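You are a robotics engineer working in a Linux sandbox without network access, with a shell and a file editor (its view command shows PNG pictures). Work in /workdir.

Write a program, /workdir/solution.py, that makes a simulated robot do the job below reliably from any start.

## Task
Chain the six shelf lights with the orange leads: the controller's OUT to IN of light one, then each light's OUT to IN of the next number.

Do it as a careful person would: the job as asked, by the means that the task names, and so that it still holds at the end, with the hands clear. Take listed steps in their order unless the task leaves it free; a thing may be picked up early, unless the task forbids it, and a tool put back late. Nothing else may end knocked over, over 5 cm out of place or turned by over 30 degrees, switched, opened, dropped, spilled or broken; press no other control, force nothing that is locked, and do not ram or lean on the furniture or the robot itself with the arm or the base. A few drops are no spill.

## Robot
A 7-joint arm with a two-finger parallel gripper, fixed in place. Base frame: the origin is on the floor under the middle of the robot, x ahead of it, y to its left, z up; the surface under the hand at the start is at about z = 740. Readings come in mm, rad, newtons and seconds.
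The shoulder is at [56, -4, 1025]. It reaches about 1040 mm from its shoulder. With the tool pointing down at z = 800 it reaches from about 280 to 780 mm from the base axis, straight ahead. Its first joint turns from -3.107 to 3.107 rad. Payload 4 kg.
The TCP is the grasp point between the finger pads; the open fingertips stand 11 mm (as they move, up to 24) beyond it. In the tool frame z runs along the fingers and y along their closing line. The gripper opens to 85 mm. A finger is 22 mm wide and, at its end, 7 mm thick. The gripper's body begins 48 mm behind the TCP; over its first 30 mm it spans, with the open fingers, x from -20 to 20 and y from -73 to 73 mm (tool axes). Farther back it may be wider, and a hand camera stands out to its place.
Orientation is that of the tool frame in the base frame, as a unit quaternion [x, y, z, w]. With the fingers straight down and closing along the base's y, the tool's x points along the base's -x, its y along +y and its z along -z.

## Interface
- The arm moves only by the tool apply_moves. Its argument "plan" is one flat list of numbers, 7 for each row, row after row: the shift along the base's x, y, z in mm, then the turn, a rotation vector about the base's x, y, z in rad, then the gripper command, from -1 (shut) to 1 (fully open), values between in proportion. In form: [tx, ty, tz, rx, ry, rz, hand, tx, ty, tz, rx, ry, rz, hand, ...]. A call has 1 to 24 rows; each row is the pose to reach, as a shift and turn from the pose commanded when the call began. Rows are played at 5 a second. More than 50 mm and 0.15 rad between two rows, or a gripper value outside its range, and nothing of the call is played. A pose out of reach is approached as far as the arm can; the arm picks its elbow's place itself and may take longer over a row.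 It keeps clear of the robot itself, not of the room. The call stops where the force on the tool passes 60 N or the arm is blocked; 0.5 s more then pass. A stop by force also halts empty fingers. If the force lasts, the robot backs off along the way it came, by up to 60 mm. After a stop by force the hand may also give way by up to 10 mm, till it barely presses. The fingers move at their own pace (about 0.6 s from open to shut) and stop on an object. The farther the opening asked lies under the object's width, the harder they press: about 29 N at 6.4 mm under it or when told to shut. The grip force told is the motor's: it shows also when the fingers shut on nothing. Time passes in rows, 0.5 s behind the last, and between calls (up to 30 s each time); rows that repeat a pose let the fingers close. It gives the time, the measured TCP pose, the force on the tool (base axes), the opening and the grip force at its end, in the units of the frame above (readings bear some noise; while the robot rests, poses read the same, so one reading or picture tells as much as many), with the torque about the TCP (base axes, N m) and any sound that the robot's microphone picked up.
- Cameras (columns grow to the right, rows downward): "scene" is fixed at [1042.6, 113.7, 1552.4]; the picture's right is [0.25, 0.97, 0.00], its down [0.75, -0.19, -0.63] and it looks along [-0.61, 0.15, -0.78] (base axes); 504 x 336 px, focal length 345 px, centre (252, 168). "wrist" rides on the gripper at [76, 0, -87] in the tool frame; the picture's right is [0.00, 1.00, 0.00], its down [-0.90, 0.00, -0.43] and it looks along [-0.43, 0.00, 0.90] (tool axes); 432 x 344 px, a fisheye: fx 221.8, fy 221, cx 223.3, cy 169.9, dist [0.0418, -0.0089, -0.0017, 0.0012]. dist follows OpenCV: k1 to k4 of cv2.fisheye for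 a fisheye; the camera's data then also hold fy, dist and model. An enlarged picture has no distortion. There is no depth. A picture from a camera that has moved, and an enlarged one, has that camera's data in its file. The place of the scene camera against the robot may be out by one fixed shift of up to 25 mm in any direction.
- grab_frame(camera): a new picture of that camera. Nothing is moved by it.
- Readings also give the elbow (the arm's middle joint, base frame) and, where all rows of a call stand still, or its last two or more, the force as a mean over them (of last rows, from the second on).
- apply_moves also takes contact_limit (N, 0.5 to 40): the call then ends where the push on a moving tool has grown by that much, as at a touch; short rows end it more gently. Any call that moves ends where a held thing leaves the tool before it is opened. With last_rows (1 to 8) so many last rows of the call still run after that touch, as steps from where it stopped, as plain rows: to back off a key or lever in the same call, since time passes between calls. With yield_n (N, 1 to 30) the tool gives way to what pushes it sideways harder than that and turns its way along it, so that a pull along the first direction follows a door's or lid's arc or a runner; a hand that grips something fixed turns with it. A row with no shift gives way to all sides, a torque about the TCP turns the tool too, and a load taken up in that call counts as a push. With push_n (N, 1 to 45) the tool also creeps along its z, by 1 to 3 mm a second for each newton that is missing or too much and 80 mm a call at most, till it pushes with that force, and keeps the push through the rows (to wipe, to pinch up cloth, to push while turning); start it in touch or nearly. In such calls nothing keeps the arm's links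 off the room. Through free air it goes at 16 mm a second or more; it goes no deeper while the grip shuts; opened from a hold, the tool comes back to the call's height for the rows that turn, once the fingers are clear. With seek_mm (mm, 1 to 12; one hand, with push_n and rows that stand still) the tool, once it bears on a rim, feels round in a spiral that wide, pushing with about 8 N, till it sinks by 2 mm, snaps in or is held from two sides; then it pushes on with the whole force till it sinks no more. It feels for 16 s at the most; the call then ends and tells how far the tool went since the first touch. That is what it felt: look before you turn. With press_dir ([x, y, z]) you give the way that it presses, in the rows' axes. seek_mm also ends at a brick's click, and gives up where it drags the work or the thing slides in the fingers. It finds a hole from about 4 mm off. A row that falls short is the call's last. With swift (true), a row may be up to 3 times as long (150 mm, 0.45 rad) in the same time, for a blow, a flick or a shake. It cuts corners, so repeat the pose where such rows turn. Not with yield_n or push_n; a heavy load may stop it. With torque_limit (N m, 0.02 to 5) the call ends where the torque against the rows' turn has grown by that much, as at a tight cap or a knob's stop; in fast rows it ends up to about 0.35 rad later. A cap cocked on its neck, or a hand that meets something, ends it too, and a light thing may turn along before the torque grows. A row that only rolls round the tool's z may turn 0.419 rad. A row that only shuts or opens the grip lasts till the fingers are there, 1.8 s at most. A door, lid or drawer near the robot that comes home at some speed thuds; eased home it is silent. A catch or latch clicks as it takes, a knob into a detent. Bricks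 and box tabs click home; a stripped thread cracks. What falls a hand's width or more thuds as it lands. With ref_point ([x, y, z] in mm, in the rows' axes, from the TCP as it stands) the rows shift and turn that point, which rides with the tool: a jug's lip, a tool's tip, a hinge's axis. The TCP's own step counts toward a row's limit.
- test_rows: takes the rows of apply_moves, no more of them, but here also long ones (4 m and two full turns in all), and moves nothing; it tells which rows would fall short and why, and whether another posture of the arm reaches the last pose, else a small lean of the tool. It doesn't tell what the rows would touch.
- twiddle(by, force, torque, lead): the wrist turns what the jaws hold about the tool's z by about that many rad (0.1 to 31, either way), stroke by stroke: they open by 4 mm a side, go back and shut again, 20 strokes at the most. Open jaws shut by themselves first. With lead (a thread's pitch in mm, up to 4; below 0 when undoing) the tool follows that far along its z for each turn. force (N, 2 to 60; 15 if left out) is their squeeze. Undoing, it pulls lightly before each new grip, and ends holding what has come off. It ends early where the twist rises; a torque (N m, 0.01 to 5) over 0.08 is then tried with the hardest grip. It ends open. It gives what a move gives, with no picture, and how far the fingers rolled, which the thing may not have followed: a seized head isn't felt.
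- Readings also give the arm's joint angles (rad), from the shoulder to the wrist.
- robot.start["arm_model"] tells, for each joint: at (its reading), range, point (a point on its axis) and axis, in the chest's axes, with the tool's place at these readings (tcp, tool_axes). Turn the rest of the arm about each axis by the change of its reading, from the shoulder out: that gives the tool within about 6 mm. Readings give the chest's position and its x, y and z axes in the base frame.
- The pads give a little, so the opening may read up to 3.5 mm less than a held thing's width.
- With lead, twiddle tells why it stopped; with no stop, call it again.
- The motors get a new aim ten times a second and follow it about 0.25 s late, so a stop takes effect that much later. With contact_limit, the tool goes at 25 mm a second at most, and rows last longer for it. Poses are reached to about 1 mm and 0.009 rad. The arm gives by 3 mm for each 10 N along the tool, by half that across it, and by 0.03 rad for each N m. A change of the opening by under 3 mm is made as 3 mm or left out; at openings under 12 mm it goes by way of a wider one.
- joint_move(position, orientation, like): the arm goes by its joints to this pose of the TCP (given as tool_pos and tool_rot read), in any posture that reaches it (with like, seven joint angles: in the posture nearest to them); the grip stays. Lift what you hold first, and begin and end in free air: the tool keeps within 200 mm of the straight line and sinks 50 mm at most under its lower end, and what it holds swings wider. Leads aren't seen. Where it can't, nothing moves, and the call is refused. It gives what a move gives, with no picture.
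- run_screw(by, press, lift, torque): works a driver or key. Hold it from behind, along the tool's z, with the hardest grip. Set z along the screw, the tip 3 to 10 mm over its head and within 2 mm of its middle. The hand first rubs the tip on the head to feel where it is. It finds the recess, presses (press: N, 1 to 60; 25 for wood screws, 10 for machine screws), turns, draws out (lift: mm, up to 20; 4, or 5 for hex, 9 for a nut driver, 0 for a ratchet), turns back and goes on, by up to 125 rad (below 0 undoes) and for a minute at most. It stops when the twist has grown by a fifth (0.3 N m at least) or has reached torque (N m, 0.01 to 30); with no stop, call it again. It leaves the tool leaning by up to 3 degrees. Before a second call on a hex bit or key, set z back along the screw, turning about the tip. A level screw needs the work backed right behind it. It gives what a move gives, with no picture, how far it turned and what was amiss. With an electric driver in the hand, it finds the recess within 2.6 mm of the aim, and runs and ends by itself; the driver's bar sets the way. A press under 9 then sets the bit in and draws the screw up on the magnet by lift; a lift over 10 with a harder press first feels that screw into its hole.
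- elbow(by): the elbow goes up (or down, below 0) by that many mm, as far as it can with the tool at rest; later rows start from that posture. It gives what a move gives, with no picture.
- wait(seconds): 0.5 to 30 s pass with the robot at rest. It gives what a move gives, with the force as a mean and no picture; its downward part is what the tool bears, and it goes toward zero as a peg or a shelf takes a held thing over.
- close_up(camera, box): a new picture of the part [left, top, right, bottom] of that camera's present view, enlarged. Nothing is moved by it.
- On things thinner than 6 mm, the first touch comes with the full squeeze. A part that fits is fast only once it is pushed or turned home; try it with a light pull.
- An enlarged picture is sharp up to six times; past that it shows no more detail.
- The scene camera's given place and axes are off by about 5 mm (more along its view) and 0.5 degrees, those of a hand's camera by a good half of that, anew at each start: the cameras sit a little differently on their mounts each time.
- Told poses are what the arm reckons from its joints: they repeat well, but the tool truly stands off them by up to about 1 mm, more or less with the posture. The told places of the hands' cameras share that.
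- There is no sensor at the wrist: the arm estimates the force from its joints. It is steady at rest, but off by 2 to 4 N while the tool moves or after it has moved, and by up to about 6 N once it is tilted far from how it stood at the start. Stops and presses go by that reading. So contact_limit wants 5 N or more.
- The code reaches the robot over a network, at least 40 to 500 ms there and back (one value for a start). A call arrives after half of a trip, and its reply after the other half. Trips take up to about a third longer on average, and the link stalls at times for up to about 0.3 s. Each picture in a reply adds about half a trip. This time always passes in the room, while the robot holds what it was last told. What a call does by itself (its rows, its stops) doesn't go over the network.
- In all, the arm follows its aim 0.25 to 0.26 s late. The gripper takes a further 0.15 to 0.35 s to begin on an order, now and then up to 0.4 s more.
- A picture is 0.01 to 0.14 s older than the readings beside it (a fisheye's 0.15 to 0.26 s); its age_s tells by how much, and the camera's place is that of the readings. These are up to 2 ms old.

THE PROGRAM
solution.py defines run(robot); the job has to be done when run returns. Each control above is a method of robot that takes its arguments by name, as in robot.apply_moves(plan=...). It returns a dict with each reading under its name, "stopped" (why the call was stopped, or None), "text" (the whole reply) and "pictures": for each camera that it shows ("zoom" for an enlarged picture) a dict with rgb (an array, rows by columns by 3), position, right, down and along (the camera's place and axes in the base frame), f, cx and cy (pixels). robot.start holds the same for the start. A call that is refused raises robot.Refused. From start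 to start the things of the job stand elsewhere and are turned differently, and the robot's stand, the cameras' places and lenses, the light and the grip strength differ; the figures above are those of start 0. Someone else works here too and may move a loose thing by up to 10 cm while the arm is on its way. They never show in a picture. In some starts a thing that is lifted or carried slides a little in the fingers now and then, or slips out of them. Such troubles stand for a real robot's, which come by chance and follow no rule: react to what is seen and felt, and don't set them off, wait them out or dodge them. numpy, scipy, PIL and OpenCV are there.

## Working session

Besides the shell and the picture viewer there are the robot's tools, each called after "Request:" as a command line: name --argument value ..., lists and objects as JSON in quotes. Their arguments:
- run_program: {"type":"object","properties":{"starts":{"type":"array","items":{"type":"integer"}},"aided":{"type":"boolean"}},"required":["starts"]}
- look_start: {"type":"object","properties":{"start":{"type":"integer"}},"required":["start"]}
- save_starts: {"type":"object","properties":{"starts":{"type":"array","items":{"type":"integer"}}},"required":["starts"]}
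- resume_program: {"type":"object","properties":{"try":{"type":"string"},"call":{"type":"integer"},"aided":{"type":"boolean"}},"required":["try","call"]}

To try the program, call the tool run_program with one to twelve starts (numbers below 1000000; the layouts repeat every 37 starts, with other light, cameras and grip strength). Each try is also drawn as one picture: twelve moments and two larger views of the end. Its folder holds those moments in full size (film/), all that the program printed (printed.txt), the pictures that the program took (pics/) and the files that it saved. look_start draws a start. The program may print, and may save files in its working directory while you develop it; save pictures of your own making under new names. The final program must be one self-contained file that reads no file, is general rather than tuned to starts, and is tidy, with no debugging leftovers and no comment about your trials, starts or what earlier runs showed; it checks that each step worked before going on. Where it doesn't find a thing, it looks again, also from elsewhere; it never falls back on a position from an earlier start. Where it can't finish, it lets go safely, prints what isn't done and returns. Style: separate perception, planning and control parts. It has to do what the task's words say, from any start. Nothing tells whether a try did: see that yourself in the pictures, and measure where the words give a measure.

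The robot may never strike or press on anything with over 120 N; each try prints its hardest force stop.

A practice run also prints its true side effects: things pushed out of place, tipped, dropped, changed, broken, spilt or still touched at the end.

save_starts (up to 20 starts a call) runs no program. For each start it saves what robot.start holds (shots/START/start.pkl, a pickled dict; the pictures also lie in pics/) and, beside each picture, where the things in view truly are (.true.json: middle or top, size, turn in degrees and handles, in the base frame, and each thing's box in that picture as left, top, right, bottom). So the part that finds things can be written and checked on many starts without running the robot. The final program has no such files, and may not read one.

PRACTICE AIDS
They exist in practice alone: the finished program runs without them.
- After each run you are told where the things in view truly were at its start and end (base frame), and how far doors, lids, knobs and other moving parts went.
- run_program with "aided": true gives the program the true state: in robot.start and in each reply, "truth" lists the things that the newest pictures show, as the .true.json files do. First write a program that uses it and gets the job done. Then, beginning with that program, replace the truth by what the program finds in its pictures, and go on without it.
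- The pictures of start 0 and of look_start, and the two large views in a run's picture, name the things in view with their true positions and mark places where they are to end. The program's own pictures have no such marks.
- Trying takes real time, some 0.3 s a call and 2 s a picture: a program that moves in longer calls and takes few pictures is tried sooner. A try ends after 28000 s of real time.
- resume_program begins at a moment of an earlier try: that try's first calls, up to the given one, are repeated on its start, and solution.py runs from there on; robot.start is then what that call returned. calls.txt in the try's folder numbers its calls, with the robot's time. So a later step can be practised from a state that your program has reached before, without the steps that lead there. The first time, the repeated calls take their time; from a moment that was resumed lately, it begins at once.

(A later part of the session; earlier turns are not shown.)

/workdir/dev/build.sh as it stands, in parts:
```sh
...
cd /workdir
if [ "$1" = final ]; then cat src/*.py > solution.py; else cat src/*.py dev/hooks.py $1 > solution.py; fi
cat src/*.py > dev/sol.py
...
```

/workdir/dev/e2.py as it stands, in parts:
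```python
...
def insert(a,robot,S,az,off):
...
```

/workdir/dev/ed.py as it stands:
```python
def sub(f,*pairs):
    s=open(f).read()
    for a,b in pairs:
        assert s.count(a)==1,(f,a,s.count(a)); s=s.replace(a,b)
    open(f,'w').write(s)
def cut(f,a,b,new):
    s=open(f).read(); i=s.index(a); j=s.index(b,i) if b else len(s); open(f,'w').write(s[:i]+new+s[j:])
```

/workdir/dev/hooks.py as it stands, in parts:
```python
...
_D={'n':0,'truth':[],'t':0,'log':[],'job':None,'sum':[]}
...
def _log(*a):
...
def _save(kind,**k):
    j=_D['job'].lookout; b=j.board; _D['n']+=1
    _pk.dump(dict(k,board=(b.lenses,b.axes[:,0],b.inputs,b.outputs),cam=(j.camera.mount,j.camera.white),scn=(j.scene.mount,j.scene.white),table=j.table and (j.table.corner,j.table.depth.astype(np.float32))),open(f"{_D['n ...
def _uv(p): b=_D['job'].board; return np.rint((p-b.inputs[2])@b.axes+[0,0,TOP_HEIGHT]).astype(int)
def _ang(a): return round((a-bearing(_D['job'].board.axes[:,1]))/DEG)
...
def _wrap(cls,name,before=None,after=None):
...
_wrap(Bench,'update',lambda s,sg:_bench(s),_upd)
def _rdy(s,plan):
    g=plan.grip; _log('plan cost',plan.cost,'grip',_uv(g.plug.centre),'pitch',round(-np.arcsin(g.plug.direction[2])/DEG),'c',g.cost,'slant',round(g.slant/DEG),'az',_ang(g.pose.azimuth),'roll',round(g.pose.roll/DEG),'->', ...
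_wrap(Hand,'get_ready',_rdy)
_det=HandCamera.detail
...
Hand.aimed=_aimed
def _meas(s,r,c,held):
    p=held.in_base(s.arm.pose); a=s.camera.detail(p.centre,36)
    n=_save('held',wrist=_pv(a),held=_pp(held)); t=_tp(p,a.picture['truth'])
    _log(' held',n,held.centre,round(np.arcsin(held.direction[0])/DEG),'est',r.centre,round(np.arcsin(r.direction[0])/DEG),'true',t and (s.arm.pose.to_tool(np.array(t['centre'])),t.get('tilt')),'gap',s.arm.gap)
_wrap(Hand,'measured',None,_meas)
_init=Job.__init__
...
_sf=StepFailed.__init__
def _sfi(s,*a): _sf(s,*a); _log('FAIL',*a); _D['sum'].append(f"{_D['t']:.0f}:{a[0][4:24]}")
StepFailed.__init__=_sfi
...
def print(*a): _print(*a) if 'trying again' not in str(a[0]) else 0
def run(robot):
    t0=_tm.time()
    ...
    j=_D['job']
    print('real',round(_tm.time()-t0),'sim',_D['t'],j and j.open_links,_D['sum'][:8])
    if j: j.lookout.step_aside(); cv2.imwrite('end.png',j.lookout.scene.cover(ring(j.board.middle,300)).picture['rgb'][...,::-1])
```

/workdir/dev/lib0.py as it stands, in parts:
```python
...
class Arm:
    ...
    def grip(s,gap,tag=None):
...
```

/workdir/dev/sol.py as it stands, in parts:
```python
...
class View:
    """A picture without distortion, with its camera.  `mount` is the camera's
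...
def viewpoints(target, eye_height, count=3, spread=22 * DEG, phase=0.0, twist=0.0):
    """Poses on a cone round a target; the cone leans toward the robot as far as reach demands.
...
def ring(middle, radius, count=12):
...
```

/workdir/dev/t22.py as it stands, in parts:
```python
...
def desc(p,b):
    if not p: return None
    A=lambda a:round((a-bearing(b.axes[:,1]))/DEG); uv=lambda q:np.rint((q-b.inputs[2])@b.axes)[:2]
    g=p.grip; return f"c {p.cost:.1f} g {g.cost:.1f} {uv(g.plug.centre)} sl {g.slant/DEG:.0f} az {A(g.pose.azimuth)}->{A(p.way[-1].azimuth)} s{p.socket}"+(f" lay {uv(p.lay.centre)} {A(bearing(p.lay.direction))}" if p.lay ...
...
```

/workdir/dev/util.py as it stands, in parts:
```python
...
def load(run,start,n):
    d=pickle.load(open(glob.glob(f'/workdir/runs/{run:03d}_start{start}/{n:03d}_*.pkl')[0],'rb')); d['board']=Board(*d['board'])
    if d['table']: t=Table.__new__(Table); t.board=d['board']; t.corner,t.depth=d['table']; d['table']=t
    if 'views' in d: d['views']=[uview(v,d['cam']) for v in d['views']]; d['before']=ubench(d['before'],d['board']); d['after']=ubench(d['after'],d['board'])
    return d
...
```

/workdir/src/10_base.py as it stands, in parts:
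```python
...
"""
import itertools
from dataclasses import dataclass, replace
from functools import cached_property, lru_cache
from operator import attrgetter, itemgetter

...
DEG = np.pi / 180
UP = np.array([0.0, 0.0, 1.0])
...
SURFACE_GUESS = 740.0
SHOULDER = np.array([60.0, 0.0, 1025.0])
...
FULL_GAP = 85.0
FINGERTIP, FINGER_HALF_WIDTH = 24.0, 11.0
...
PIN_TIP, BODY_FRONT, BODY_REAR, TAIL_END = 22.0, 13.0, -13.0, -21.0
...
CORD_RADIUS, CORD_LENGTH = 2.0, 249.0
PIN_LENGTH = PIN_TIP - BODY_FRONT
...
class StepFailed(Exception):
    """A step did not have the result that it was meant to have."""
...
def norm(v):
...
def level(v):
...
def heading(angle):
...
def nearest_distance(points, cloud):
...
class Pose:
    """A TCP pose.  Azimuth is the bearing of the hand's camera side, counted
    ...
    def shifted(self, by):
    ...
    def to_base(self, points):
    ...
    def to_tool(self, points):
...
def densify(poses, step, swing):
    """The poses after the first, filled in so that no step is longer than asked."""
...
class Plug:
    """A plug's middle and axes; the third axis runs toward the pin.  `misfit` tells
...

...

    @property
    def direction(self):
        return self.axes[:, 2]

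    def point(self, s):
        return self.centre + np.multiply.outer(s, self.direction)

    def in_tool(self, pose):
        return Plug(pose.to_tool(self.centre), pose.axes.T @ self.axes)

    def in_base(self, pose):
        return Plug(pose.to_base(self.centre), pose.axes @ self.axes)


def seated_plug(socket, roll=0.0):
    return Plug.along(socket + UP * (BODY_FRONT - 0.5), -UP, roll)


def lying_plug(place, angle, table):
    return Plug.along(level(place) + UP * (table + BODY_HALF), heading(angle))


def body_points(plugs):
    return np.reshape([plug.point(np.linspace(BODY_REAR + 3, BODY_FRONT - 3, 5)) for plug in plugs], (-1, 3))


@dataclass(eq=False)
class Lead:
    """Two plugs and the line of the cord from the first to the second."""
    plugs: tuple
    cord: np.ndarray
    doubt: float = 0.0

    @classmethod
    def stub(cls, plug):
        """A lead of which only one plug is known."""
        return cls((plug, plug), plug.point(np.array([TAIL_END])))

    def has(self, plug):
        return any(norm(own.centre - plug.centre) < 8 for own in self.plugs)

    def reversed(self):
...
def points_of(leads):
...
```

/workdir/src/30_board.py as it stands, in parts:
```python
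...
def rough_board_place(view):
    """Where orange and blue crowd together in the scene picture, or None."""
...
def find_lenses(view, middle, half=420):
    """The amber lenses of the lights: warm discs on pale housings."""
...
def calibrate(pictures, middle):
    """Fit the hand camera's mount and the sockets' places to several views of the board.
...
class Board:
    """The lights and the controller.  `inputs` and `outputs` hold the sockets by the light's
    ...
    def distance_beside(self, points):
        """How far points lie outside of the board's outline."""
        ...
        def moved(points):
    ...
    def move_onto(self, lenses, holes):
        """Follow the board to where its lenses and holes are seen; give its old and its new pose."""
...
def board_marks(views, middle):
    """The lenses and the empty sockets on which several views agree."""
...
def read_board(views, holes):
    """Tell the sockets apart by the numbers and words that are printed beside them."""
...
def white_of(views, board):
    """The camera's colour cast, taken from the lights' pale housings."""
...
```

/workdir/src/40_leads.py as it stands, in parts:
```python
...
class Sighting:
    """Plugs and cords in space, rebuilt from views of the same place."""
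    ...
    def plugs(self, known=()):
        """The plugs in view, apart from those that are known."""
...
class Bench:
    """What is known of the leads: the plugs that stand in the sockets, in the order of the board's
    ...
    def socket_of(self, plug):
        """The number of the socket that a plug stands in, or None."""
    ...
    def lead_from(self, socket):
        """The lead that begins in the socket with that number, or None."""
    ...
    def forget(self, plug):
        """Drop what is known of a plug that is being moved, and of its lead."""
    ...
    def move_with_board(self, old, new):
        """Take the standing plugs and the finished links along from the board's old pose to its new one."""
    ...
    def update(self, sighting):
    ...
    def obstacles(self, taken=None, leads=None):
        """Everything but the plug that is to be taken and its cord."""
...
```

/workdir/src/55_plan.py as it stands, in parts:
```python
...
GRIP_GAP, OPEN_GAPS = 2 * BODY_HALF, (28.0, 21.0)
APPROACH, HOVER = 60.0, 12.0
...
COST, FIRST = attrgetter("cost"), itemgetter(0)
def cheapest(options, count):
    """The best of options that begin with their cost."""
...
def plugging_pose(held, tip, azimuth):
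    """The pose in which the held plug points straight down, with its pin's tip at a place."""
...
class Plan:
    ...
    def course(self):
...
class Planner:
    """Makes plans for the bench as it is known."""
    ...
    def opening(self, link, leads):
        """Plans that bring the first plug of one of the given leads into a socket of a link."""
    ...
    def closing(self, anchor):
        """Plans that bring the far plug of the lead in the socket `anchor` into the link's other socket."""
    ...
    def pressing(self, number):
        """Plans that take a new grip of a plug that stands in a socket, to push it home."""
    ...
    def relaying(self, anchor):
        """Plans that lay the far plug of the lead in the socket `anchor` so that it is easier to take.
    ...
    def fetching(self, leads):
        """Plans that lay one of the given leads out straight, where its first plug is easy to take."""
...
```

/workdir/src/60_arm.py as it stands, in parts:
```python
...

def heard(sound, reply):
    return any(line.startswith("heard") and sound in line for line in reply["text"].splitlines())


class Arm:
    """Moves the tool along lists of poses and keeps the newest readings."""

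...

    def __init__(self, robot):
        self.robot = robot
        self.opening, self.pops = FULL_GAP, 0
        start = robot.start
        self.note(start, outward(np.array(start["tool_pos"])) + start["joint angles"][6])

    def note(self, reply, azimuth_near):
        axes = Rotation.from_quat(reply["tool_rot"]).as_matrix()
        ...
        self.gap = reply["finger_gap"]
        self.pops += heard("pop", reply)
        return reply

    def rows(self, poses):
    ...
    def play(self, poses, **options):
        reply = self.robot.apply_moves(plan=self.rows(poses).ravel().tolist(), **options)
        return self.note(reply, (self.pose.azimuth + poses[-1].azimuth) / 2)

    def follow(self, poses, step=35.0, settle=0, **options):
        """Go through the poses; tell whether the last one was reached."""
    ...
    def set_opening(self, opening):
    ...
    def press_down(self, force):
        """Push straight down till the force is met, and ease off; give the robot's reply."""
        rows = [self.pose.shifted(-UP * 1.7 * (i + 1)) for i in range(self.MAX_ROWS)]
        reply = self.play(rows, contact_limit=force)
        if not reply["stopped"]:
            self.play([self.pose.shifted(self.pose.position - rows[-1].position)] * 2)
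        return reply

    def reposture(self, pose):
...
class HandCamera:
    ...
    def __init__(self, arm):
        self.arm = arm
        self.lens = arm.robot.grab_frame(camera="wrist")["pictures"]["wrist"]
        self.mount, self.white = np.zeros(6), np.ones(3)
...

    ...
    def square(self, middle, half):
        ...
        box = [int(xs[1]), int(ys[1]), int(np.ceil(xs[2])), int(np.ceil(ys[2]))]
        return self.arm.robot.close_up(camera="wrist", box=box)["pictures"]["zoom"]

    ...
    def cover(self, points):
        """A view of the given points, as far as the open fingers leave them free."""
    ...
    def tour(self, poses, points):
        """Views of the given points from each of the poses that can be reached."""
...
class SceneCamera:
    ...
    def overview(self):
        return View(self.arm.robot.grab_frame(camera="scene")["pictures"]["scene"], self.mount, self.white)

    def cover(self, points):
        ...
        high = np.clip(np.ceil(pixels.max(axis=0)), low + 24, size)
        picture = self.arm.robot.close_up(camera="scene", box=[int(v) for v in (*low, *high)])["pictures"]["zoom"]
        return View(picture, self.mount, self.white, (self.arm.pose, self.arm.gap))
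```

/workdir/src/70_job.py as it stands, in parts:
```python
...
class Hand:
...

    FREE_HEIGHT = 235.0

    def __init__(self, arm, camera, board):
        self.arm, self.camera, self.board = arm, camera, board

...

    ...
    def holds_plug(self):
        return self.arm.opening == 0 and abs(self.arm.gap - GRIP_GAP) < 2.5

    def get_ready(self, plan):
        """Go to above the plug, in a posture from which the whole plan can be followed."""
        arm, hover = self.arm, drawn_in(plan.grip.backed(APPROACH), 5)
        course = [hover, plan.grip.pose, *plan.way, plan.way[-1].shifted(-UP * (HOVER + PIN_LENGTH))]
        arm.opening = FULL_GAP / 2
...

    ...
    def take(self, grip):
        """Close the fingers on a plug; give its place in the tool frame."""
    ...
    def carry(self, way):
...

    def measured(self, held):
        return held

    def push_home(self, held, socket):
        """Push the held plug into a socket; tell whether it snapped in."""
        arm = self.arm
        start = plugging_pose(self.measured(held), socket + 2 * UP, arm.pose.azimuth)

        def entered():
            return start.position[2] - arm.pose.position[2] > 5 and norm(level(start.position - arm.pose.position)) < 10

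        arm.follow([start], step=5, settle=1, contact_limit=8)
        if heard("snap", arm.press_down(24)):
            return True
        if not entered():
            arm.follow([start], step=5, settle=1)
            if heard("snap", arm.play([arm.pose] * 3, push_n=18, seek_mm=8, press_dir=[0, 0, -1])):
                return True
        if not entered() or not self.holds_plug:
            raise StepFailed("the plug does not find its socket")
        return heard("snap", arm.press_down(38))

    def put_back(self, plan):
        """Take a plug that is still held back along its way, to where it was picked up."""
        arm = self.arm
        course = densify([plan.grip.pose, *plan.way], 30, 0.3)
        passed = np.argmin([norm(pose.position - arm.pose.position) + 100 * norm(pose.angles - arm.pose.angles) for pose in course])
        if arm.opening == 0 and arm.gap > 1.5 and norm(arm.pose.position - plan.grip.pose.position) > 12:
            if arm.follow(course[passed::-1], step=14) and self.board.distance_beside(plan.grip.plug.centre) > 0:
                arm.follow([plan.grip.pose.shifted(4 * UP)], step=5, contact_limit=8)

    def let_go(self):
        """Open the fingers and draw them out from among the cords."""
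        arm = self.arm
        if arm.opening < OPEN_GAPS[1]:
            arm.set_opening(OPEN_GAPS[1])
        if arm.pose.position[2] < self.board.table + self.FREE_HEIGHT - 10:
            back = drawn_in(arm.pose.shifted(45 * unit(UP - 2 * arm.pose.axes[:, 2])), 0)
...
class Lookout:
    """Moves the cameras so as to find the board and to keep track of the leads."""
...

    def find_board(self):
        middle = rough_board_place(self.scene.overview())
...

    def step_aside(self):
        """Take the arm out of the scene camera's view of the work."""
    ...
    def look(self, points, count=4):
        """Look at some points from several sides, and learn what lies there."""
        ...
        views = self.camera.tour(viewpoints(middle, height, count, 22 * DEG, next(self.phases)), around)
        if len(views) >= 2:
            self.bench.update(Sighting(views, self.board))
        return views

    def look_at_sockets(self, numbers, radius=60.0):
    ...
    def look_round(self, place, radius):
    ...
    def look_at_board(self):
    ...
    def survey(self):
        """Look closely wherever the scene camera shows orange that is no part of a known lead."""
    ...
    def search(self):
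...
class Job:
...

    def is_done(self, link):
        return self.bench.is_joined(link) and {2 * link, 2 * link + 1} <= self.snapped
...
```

```bash
cd /workdir && python3 - <<'E'
import sys; sys.path.insert(0,'dev')
from ed import *
A='src/60_arm.py'
cut(A,"def heard(","class Arm:","")
sub(A,("        self.opening, self.pops = FULL_GAP, 0\n","        self.opening, self.heard = FULL_GAP, Counter()\n"),
('''        self.pops += heard("pop", reply)
''','''        self.heard.update(re.findall(r"\\w+", " ".join(re.findall(r"^heard.*", reply["text"], re.MULTILINE))))
'''),
('''and keeps the newest readings."""''','''; keeps the newest readings and counts the sounds heard."""'''),("poses ; keeps","poses; keeps"),
('''        reply = self.robot.apply_moves(plan=self.rows(poses).ravel().tolist(), **options)
''','''        reply = self.call("apply_moves", plan=self.rows(poses).ravel().tolist(), **options)
'''),
('''    def note(self, reply''','''    def call(self, control, **arguments):
        try:
            return getattr(self.robot, control)(**arguments)
        except self.robot.Refused as refusal:
            raise StepFailed(f"the robot refused {control}") from refusal

    def note(self, reply'''),
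('''and ease off; give the robot's reply."""''','''and ease off."""'''),
('''        reply = self.play(rows, contact_limit=force)
        if not reply["stopped"]:
            self.play([self.pose.shifted(self.pose.position - rows[-1].position)] * 2)
        return reply
''','''        if not self.play(rows, contact_limit=force)["stopped"]:
            self.play([self.pose.shifted(self.pose.position - rows[-1].position)] * 2)
'''),
('arm.robot.grab_frame(camera="wrist")','arm.call("grab_frame", camera="wrist")'),
('arm.robot.close_up(camera="wrist", ','arm.call("close_up", camera="wrist", '),
('arm.robot.grab_frame(camera="scene")','arm.call("grab_frame", camera="scene")'),
('arm.robot.close_up(camera="scene", ','arm.call("close_up", camera="scene", '),
)
sub('src/10_base.py',("import itertools\n","import itertools\nimport re\nfrom collections import Counter\n"))
J='src/70_job.py'
sub(J,("abs(self.arm.gap - GRIP_GAP) < 2.5","GRIP_GAP - 2.5 < self.arm.gap < GRIP_GAP * np.sqrt(2)"),
("course = [hover, plan.grip.pose, *plan.way, plan.way[-1].shifted(-UP * (HOVER + PIN_LENGTH))]",
 "course = [hover, *plan.course, plan.course[-1].shifted(-UP * (HOVER + PIN_LENGTH))]"),
("densify([plan.grip.pose, *plan.way], 30, 0.3)","densify([plan.grip.pose, *plan.course], 30, 0.3)"),
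("arm.follow(course[passed::-1], step=14)","arm.follow(course[passed:0:-1] + [plan.grip.pose.shifted(20 * UP)], step=14)"))
cut(J,"    def measured(","    def put_back(",'''    def push_home(self, held, socket):
        """Push the held plug into a socket till it snaps, feeling for the hole if need be."""
        arm, snaps = self.arm, self.arm.heard["snap"]
        start = plugging_pose(held, socket + 2 * UP, arm.pose.azimuth)

        def entered():
            offset = held.in_base(arm.pose).point(PIN_TIP) - socket
            return offset[2] < -3 and norm(level(offset)) < 10

        if not entered():
            arm.follow([start], step=5, settle=1, contact_limit=8)
        arm.press_down(self.FIRM_PUSH)
        if arm.heard["snap"] == snaps and not entered():
            arm.follow([start], step=5, settle=1)
            arm.play([arm.pose] * 3, push_n=18, seek_mm=8, press_dir=[0, 0, -1])
        if arm.heard["snap"] == snaps:
            if not entered() or not self.holds_plug:
                raise StepFailed("the plug does not find its socket")
            arm.press_down(self.HARD_PUSH)
        return arm.heard["snap"] > snaps

''')
sub(J,("    FREE_HEIGHT = 235.0\n","    FREE_HEIGHT = 235.0\n    FIRM_PUSH, HARD_PUSH = 24.0, 38.0\n"),
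('''        if arm.opening < OPEN_GAPS[1]:
            arm.set_opening(OPEN_GAPS[1])
''','''        if arm.opening == 0:
            room = self.board.distance_beside(arm.pose.to_base(UP * FINGERTIP)) - 20
            arm.set_opening(np.clip(2 * room, OPEN_GAPS[1], 52))
'''))
cut(J,"    def find_board(self):","    def step_aside",'''    def wide_views(self):
        """Views in which to look for the board: the scene camera's, then the hand camera's as well, from all round."""
        for angle in np.array([0, 40, -40, 20, -20]) * DEG:
            place = rough_board_place(self.scene.overview())
            if place is not None:
                yield self.scene.cover(ring(place, 380))
            target = level(SHOULDER) + 520 * heading(angle) + UP * SURFACE_GUESS
            yield from self.camera.tour(viewpoints(target, SURFACE_GUESS + 480, 1, 0), ring(target, 500))

    def find_board(self):
        """Find the board and tell its sockets apart; tell whether that has worked."""
        for view in self.wide_views():
            place = rough_board_place(view)
            if place is not None:
                try:
                    self.study_board(np.mean(find_lenses(view, place) or [place], axis=0))
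                    return True
                except StepFailed as failure:
                    print(f"Looking for the lights: {failure}; looking again.")
        return False

    def study_board(self, middle):
        poses = viewpoints(middle, middle[2] + 315, 6, 24 * DEG, next(self.phases), 100 * DEG)
        pictures = [view.picture for view in self.camera.tour(poses, ring(middle, 215))]
        mount, holes = calibrate(pictures, middle)
        views = [View(picture, mount) for picture in pictures]
        self.board = read_board(views, holes)
        self.bench, self.camera.mount, self.camera.white = Bench(self.board), mount, white_of(views, self.board)

    def follow_board(self, views):
        """Find the board anew if the views show that it has moved."""
        board = self.board
        misses = board.misses(*board_marks(views, board.middle))
        if len(misses) >= 2 and np.median(misses) > 1:
            poses = viewpoints(board.middle, board.top + 360, 5, 20 * DEG, next(self.phases))
            views = self.camera.tour(poses, ring(board.middle, 215 + min(5 * np.median(misses), 90)))
            self.bench.move_with_board(*board.move_onto(*board_marks(views, board.middle)))

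''')
sub(J,('''        if len(views) >= 2:
            self.bench.update''','''        if len(views) >= 2:
            self.follow_board(views)
            self.bench.update'''))
cut(J,"    def is_done(self, link):","",'''    @property
    def open_links(self):
        return [link for link in self.board.links if link not in self.bench.arches or {2 * link, 2 * link + 1} - self.snapped]

    def choose(self, *choices):
        """The best plan.  Each choice is a surcharge and its plans, which are made only if they may win."""
        best = []
        for surcharge, plans in sorted(choices, key=FIRST):
            if not best or best[0][0] > surcharge + 2:
                best = cheapest(best + [(surcharge + plan.cost + sum(map(plan.likeness, self.tried)), plan) for plan in plans], 1)
        return best[0][1] if best else None

    def move_plug(self, plan):
        hand, number = self.hand, plan.socket
        try:
            held = hand.take(plan.grip)
            self.snapped.discard(self.bench.socket_of(plan.grip.plug))
            if plan.way:
                self.bench.forget(plan.grip.plug)
                hand.carry(plan.way)
            if number is not None and hand.push_home(held, self.board.sockets[number]):
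                self.snapped.add(number)
                self.bench.standing[number] = Plug(seated_plug(self.board.sockets[number]).centre, held.in_base(self.arm.pose).axes)
        except StepFailed:
            hand.put_back(plan)
            place = plan.grip.held.in_base(self.arm.pose).centre
            hand.let_go()
            self.surveyed = False
            self.lookout.look_round(place, 150)
            raise
        hand.let_go()

    def carry_out(self, plan):
        """Move a plug as planned and look at the result."""
        bench, plug = self.bench, plan.grip.plug
        self.tried.append(plan)
        if not self.hand.get_ready(plan):
            raise StepFailed("the arm cannot follow the plan")
        pops_due = self.arm.heard["pop"] + (bench.socket_of(plug) in self.snapped)
        ends = {bench.socket_of(end) for lead in bench.leads if lead.has(plug) for end in lead.plugs}
        anchor = plan.socket if plan.socket is not None else min(ends - {None, bench.socket_of(plug)}, default=None)
        self.move_plug(plan)
        if plan.lay is None:
            self.lookout.look_at_sockets([anchor, anchor ^ 1])
        elif anchor is None:
            self.lookout.look(plan.lay.point(np.array([0, -CORD_LENGTH - 50])))
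        else:
            socket = self.board.sockets[anchor]
            self.lookout.look(np.vstack([socket, socket + 85 * UP, ring(plan.lay.centre, 45), ring((socket + plan.lay.centre) / 2, 60)]))
        if self.arm.heard["pop"] > pops_due:
            self.check_seats()

    def check_seats(self):
        """Look at all sockets; a plug that is gone or stands proud of the others no longer counts as snapped in."""
        self.lookout.look_at_board()
        heights = {number: plug.centre[2] for number, plug in enumerate(self.bench.standing) if plug}
        self.snapped &= {number for number, height in heights.items() if height < np.median(list(heights.values())) + 3}

    def begin_link(self, link, planner):
        """A plan for a link whose sockets are both empty; or a look, where more has to be known."""
        bench = self.bench
        if not self.surveyed and len(bench.leads) < len(self.board.links):
            self.surveyed = True
            self.lookout.survey()
            return None
        leads = [way for lead in bench.loose for way in (lead, lead.reversed())]
        strays = list(map(Lead.stub, bench.strays))
        plan = self.choose((0, planner.opening(link, leads)), (12, planner.fetching(leads)),
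                           (12, planner.opening(link, strays)), (24, planner.fetching(strays)))
        if plan is None:
            bench.leads = [lead for lead in bench.leads if lead not in bench.loose]
            self.lookout.survey()
            self.lookout.search()
        return plan

    def trace_link(self, planner, filled):
        """Find out where the cord from a link's filled sockets goes.  Two plugs whose cords are hidden
        belong together if no other plug is within reach; a single one is taken out again."""
        bench, sockets = self.bench, self.board.sockets[filled]
        if self.vain_looks < 3:
            self.vain_looks += 1
            self.lookout.look_round(sockets.mean(axis=0), (270 - 50 * self.vain_looks) / len(filled))
        elif len(filled) == 2 and nearest_distance(sockets, body_points(bench.strays)).min() > CORD_LENGTH:
            bench.leads.append(Lead(tuple(bench.standing[number] for number in filled), np.linspace(*sockets, 20) + 90 * UP))
        else:
            return self.choose((0, planner.fetching([Lead.stub(bench.standing[filled[0]])])))
        return None

    def finish_link(self, link, planner, anchor):
        """A plan for a link whose lead stands in the socket `anchor`."""
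        bench, lead = self.bench, self.bench.lead_from(anchor)
        if bench.standing[anchor ^ 1]:
            return self.choose((0, planner.fetching([lead])))
        plan = self.choose((0, planner.closing(anchor)), (6, planner.relaying(anchor)), (24, planner.opening(link, [lead])))
        if plan is None:
            bench.forget(lead.plugs[1])
        return plan

    def reseat(self, planner, number):
        """A plan for a plug that stands in its socket but has not snapped in: push it home or,
        if that fails or a cord is pinched under it, take it out and lay it on the table."""
        bench, lead = self.bench, self.bench.lead_from(number)
        pinched = nearest_distance(self.board.sockets[number], bench.obstacles(lead.plugs[0]).cord) < 10
        removal = planner.relaying(number ^ 1) if number // 2 in bench.arches else planner.fetching([lead])
        plan = self.choose((20 * pinched, planner.pressing(number)), (8, removal))
        if plan is None:
            self.lookout.look_at_sockets([number])
        return plan

    def next_plan(self, link):
        bench, planner = self.bench, Planner(self.bench, self.lookout.table)
        self.snapped &= {number for number, plug in enumerate(bench.standing) if plug}
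        filled = [number for number in (2 * link, 2 * link + 1) if bench.standing[number]]
        traced = sorted(filter(bench.lead_from, filled), key=lambda number: number in self.snapped)
        if not filled:
            return self.begin_link(link, planner)
        if not traced:
            return self.trace_link(planner, filled)
        if traced[0] not in self.snapped:
            return self.reseat(planner, traced[0])
        return self.finish_link(link, planner, traced[0])

    def advance(self, link):
        """Do the next thing toward joining a link: a look, or one move of a plug."""
        plan = self.next_plan(link)
        if plan and plan.grip.plug.blur > Bench.SHARP and self.vain_looks < 5:
            self.vain_looks += 1
            leads = [lead for lead in self.bench.leads if lead.has(plan.grip.plug)]
            self.lookout.look(np.vstack([points_of(leads), ring(plan.grip.plug.centre, 30)]))
        elif plan:
            self.vain_looks = 0
            self.carry_out(plan)

    def work(self):
        steps = Counter()
        while self.open_links and steps[self.open_links[0]] < self.MOST_STEPS:
            link = self.open_links[0]
            steps[link] += 1
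            try:
                self.advance(link)
                if link not in self.open_links:
                    self.tried, self.surveyed = [], False
                if not self.open_links:
                    self.check_seats()
            except StepFailed as failure:
                print(f"Lead to light {link + 1}: {failure}; trying again.")


def run(robot):
    arm = Arm(robot)
    lookout = Lookout(arm)
    if not lookout.find_board():
        print("Not done: the lights were not found, so no lead is plugged in.")
        return
    job = Job(arm, lookout)
    try:
        job.work()
    finally:
        job.hand.let_go()
    for link in job.open_links:
        print(f"Not done: the lead from {f'light {link}' if link else 'the controller'} to light {link + 1}.")
''')
H='dev/hooks.py'
sub(H,("b.inputs,b.outputs)","{k+1:b.sockets[2*k+1] for k in b.links},{k:b.sockets[2*k] for k in b.links})"),("b.inputs[2]","b.sockets[3]"),
("_log('plan cost',","_log('plan',plan.kind,"),("_ang(plan.way[-1].azimuth),'top',round(max(p.position[2] for p in plan.way))","_ang(plan.course[-1].azimuth),'aside',plan.way and round(norm(level(plan.way[-2].position-plan.way[-1].position)))"),
("def _meas(s,r,c,held):","def _meas(s,held,sock):"),("'est',r.centre,round(np.arcsin(r.direction[0])/DEG),",""),("_wrap(Hand,'measured',None,_meas)","_wrap(Hand,'push_home',_meas)\n_wrap(Bench,'move_with_board',lambda s,a,b:(_log('BOARD MOVED',b.position-a.position,b.azimuth/DEG),_D['sum'].append('board')))"),
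("_log('FAIL',*a);","_log('FAIL',*a,_D['job'] and (_D['job'].arm.pose.position,_D['job'].arm.gap));"),
("def _rdy(s,plan):\n","def _rdy(s,plan):\n    _D['kinds']=_D.get('kinds','')+plan.kind[0]\n"),("j and j.open_links,","j and j.open_links,_D.get('kinds'),j and {k:v for k,v in j.arm.heard.items() if k!='heard'},"))
sub('dev/util.py',("d['board']=Board(*d['board'])","inp=d['board'][2]; d['board']=Board(*d['board']); d['board'].inputs=inp"),("t.board=d['board'];","t.axes=d['board'].axes;"))
E
dev/build.sh; cat > dev/t23.py <<'E'
from t22 import *
def best(g):
    t=time.time(); p=min(g,key=COST,default=None); return f"{desc(p,b)} aside {p and p.way and round(norm(level(p.way[-2].position-p.way[-1].position)))} {time.time()-t:.1f}s"
for s,n in ((0,24),(2,30),(1,6),(7,7),(11,40)):
    d=load(14,s,n); B=d['before']; b=d['board']; B.update(Sighting(d['views'],b)); P=Planner(B,d['table'])
    a=[i for i in range(12) if B.standing[i] and not B.standing[i^1]][0]
    print(s,n,best(P.closing(a)),'|',best(P.relaying(a)))
d=load(14,2,33); B=d['after']; b=d['board']; P=Planner(B,d['table'])
print(best(P.pressing(6)),'|',best(P.relaying(7)),nearest_distance(b.sockets[6],B.obstacles(B.standing[6]).cord))
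for s,n,k in ((1,35,5),(11,29,3),(7,60,5),(7,5,0),(8,63,5)):
    d=load(14,s,n); B=d['after']; b=d['board']; P=Planner(B,d['table'] or load(14,s,n+1)['table'])
    print(s,n,best(P.opening(k,[w for l in B.loose for w in (l,l.reversed())])))
d=load(14,8,46); b=d['board']; m=board_marks(d['views'],b.middle); print(b.misses(*m)); o,nw=b.move_onto(*m); print(nw.position-o.position,nw.azimuth/DEG,b.misses(*m)); d['after'].move_with_board(o,nw)
M=Pose(b.middle+[70,-60,0],.3); o=Pose(b.middle,0); t=time.time(); o,nw=b.move_onto(*[M.to_base(o.to_tool(x)) for x in m]); print(nw.position-o.position,nw.azimuth,time.time()-t)
E
python3 dev/t23.py
```

```text
0 24 c 2.9 g 0.5 [ -24. -165.] sl 42 az 147->-88 s6 aside 22 4.8s | c 3.0 g 0.2 [ -24. -165.] sl 72 az 147->61 sNone lay [   5. -107.] 97 aside 0 4.8s
2 30 c 3.9 g 0.5 [ -45. -151.] sl 42 az 134->-95 s6 aside 22 4.8s | c 3.1 g 0.5 [ -45. -151.] sl 40 az 134->92 sNone lay [ -26. -109.] 108 aside 0 4.0s
1 6 c 7.3 g 2.0 [-144.  -36.] sl -68 az -6->-54 s0 aside 0 0.3s | c 3.9 g 0.5 [-144.  -36.] sl -90 az -6->-78 sNone lay [-135.  -44.] -224 aside 0 3.0s
7 7 c 8.9 g 2.6 [-121.  -61.] sl -68 az -3->-48 s0 aside 0 1.1s | c 5.2 g 0.6 [-121.  -61.] sl 90 az 177->23 sNone lay [-112.   15.] 85 aside 0 5.3s
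11 40 c 8.9 g 1.3 [ -20. -134.] sl -60 az 5->42 s6 aside 22 3.6s | c 9.8 g 0.5 [ -20. -134.] sl -90 az 5->-77 sNone lay [  -3. -135.] -219 aside 0 5.6sTraceback (most recent call last):
  File "/workdir/dev/t23.py", line 9, in <module>
    print(best(P.pressing(6)),'|',best(P.relaying(7)),nearest_distance(b.sockets[6],B.obstacles(B.standing[6]).cord))
          ~~~~^^^^^^^^^^^^^^^
  File "/workdir/dev/t23.py", line 3, in best
    t=time.time(); p=min(g,key=COST,default=None); return f"{desc(p,b)} aside {p and p.way and round(norm(level(p.way[-2].position-p.way[-1].position)))} {time.time()-t:.1f}s"
                                                             ~~~~^^^^^
  File "/workdir/dev/t22.py", line 6, in desc
    g=p.grip; return f"c {p.cost:.1f} g {g.cost:.1f} {uv(g.plug.centre)} sl {g.slant/DEG:.0f} az {A(g.pose.azimuth)}->{A(p.way[-1].azimuth)} s{p.socket}"+(f" lay {uv(p.lay.centre)} {A(bearing(p.lay.direction))}" if p.lay else '')
                                                                                                                         ~~~~~^^^^
IndexError: list index out of range
```

```bash
cd /workdir && wc -l src/*.py && cat dev/t22.py && cat dev/t23.py && cat dev/build.sh
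```

```text
   266 src/10_base.py
    80 src/20_view.py
   343 src/30_board.py
   365 src/40_leads.py
    54 src/50_reach.py
   418 src/55_plan.py
   163 src/60_arm.py
   399 src/70_job.py
  2088 total
from util import *
import re
def desc(p,b):
    if not p: return None
    A=lambda a:round((a-bearing(b.axes[:,1]))/DEG); uv=lambda q:np.rint((q-b.inputs[2])@b.axes)[:2]
    g=p.grip; return f"c {p.cost:.1f} g {g.cost:.1f} {uv(g.plug.centre)} sl {g.slant/DEG:.0f} az {A(g.pose.azimuth)}->{A(p.way[-1].azimuth)} s{p.socket}"+(f" lay {uv(p.lay.centre)} {A(bearing(p.lay.direction))}" if p.lay else '')
if __name__=='__main__':
  for s,n in ((1,6),(2,6),(2,16),(3,12),(3,38),(7,7),(7,35),(7,43),(8,7),(9,6),(9,17),(9,31),(11,6),(11,40),(0,24),(2,30)):
    d=load(14,s,n); B=d['after']; b=d['board']; P=Planner(B,d['table'])
    a=[i for i in range(12) if B.standing[i] and not B.standing[i^1]][0]; t=time.time()
    print(s,n,a,desc(min(P.closing(a),key=COST,default=None),b),f'{time.time()-t:.1f}s')
from t22 import *
def best(g):
    t=time.time(); p=min(g,key=COST,default=None); return f"{desc(p,b)} aside {p and p.way and round(norm(level(p.way[-2].position-p.way[-1].position)))} {time.time()-t:.1f}s"
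for s,n in ((0,24),(2,30),(1,6),(7,7),(11,40)):
    d=load(14,s,n); B=d['before']; b=d['board']; B.update(Sighting(d['views'],b)); P=Planner(B,d['table'])
    a=[i for i in range(12) if B.standing[i] and not B.standing[i^1]][0]
    print(s,n,best(P.closing(a)),'|',best(P.relaying(a)))
d=load(14,2,33); B=d['after']; b=d['board']; P=Planner(B,d['table'])
print(best(P.pressing(6)),'|',best(P.relaying(7)),nearest_distance(b.sockets[6],B.obstacles(B.standing[6]).cord))
for s,n,k in ((1,35,5),(11,29,3),(7,60,5),(7,5,0),(8,63,5)):
    d=load(14,s,n); B=d['after']; b=d['board']; P=Planner(B,d['table'] or load(14,s,n+1)['table'])
    print(s,n,best(P.opening(k,[w for l in B.loose for w in (l,l.reversed())])))
d=load(14,8,46); b=d['board']; m=board_marks(d['views'],b.middle); print(b.misses(*m)); o,nw=b.move_onto(*m); print(nw.position-o.position,nw.azimuth/DEG,b.misses(*m)); d['after'].move_with_board(o,nw)
M=Pose(b.middle+[70,-60,0],.3); o=Pose(b.middle,0); t=time.time(); o,nw=b.move_onto(*[M.to_base(o.to_tool(x)) for x in m]); print(nw.position-o.position,nw.azimuth,time.time()-t)
#!/bin/bash
cd /workdir
if [ "$1" = final ]; then cat src/*.py > solution.py; else cat src/*.py dev/hooks.py $1 > solution.py; fi
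cat src/*.py > dev/sol.py
python3 -c "import ast;ast.parse(open('solution.py').read())"
```

```bash
cd /workdir && sed -i 's/p.way\[-1\].azimuth/p.course[-1].azimuth/; s/b.inputs\[2\]/b.sockets[3]/' dev/t22.py && dev/build.sh && python3 dev/t23.py 2>&1 | cut -c1-250 | tail -30
```

```text
0 24 c 2.9 g 0.5 [ -24. -165.] sl 42 az 147->-88 s6 aside 22 4.7s | c 3.0 g 0.2 [ -24. -165.] sl 72 az 147->61 sNone lay [   5. -107.] 97 aside 0 4.9s
2 30 c 3.9 g 0.5 [ -45. -151.] sl 42 az 134->-95 s6 aside 22 4.5s | c 3.1 g 0.5 [ -45. -151.] sl 40 az 134->92 sNone lay [ -26. -109.] 108 aside 0 5.7s
1 6 c 7.3 g 2.0 [-144.  -36.] sl -68 az -6->-54 s0 aside 0 0.6s | c 3.9 g 0.5 [-144.  -36.] sl -90 az -6->-78 sNone lay [-135.  -44.] -224 aside 0 4.3s
7 7 c 8.9 g 2.6 [-121.  -61.] sl -68 az -3->-48 s0 aside 0 1.2s | c 5.2 g 0.6 [-121.  -61.] sl 90 az 177->23 sNone lay [-112.   15.] 85 aside 0 4.8s
11 40 c 8.9 g 1.3 [ -20. -134.] sl -60 az 5->42 s6 aside 22 3.7s | c 9.8 g 0.5 [ -20. -134.] sl -90 az 5->-77 sNone lay [  -3. -135.] -219 aside 0 4.1s
c 0.1 g 0.1 [130.  90.] sl -42 az 13->13 s6 aside [] 0.0s | c 6.0 g 0.6 [130.  90.] sl 40 az -152->92 sNone lay [ -26. -109.] 107 aside 0 4.6s 60.756405124119766
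1 35 c 12.6 g 4.6 [307. -73.] sl -68 az 90->7 s10 lay [409. 148.] -45 aside 0 12.8s
11 29 c 13.9 g 3.6 [ 35. -73.] sl -68 az -89->53 s7 lay [   0. -132.] 135 aside 0 4.8s
7 60 None aside None 0.0s
Traceback (most recent call last):
  File "/workdir/dev/t23.py", line 11, in <module>
    d=load(14,s,n); B=d['after']; b=d['board']; P=Planner(B,d['table'] or load(14,s,n+1)['table'])
                      ~^^^^^^^^^
KeyError: 'after'
```

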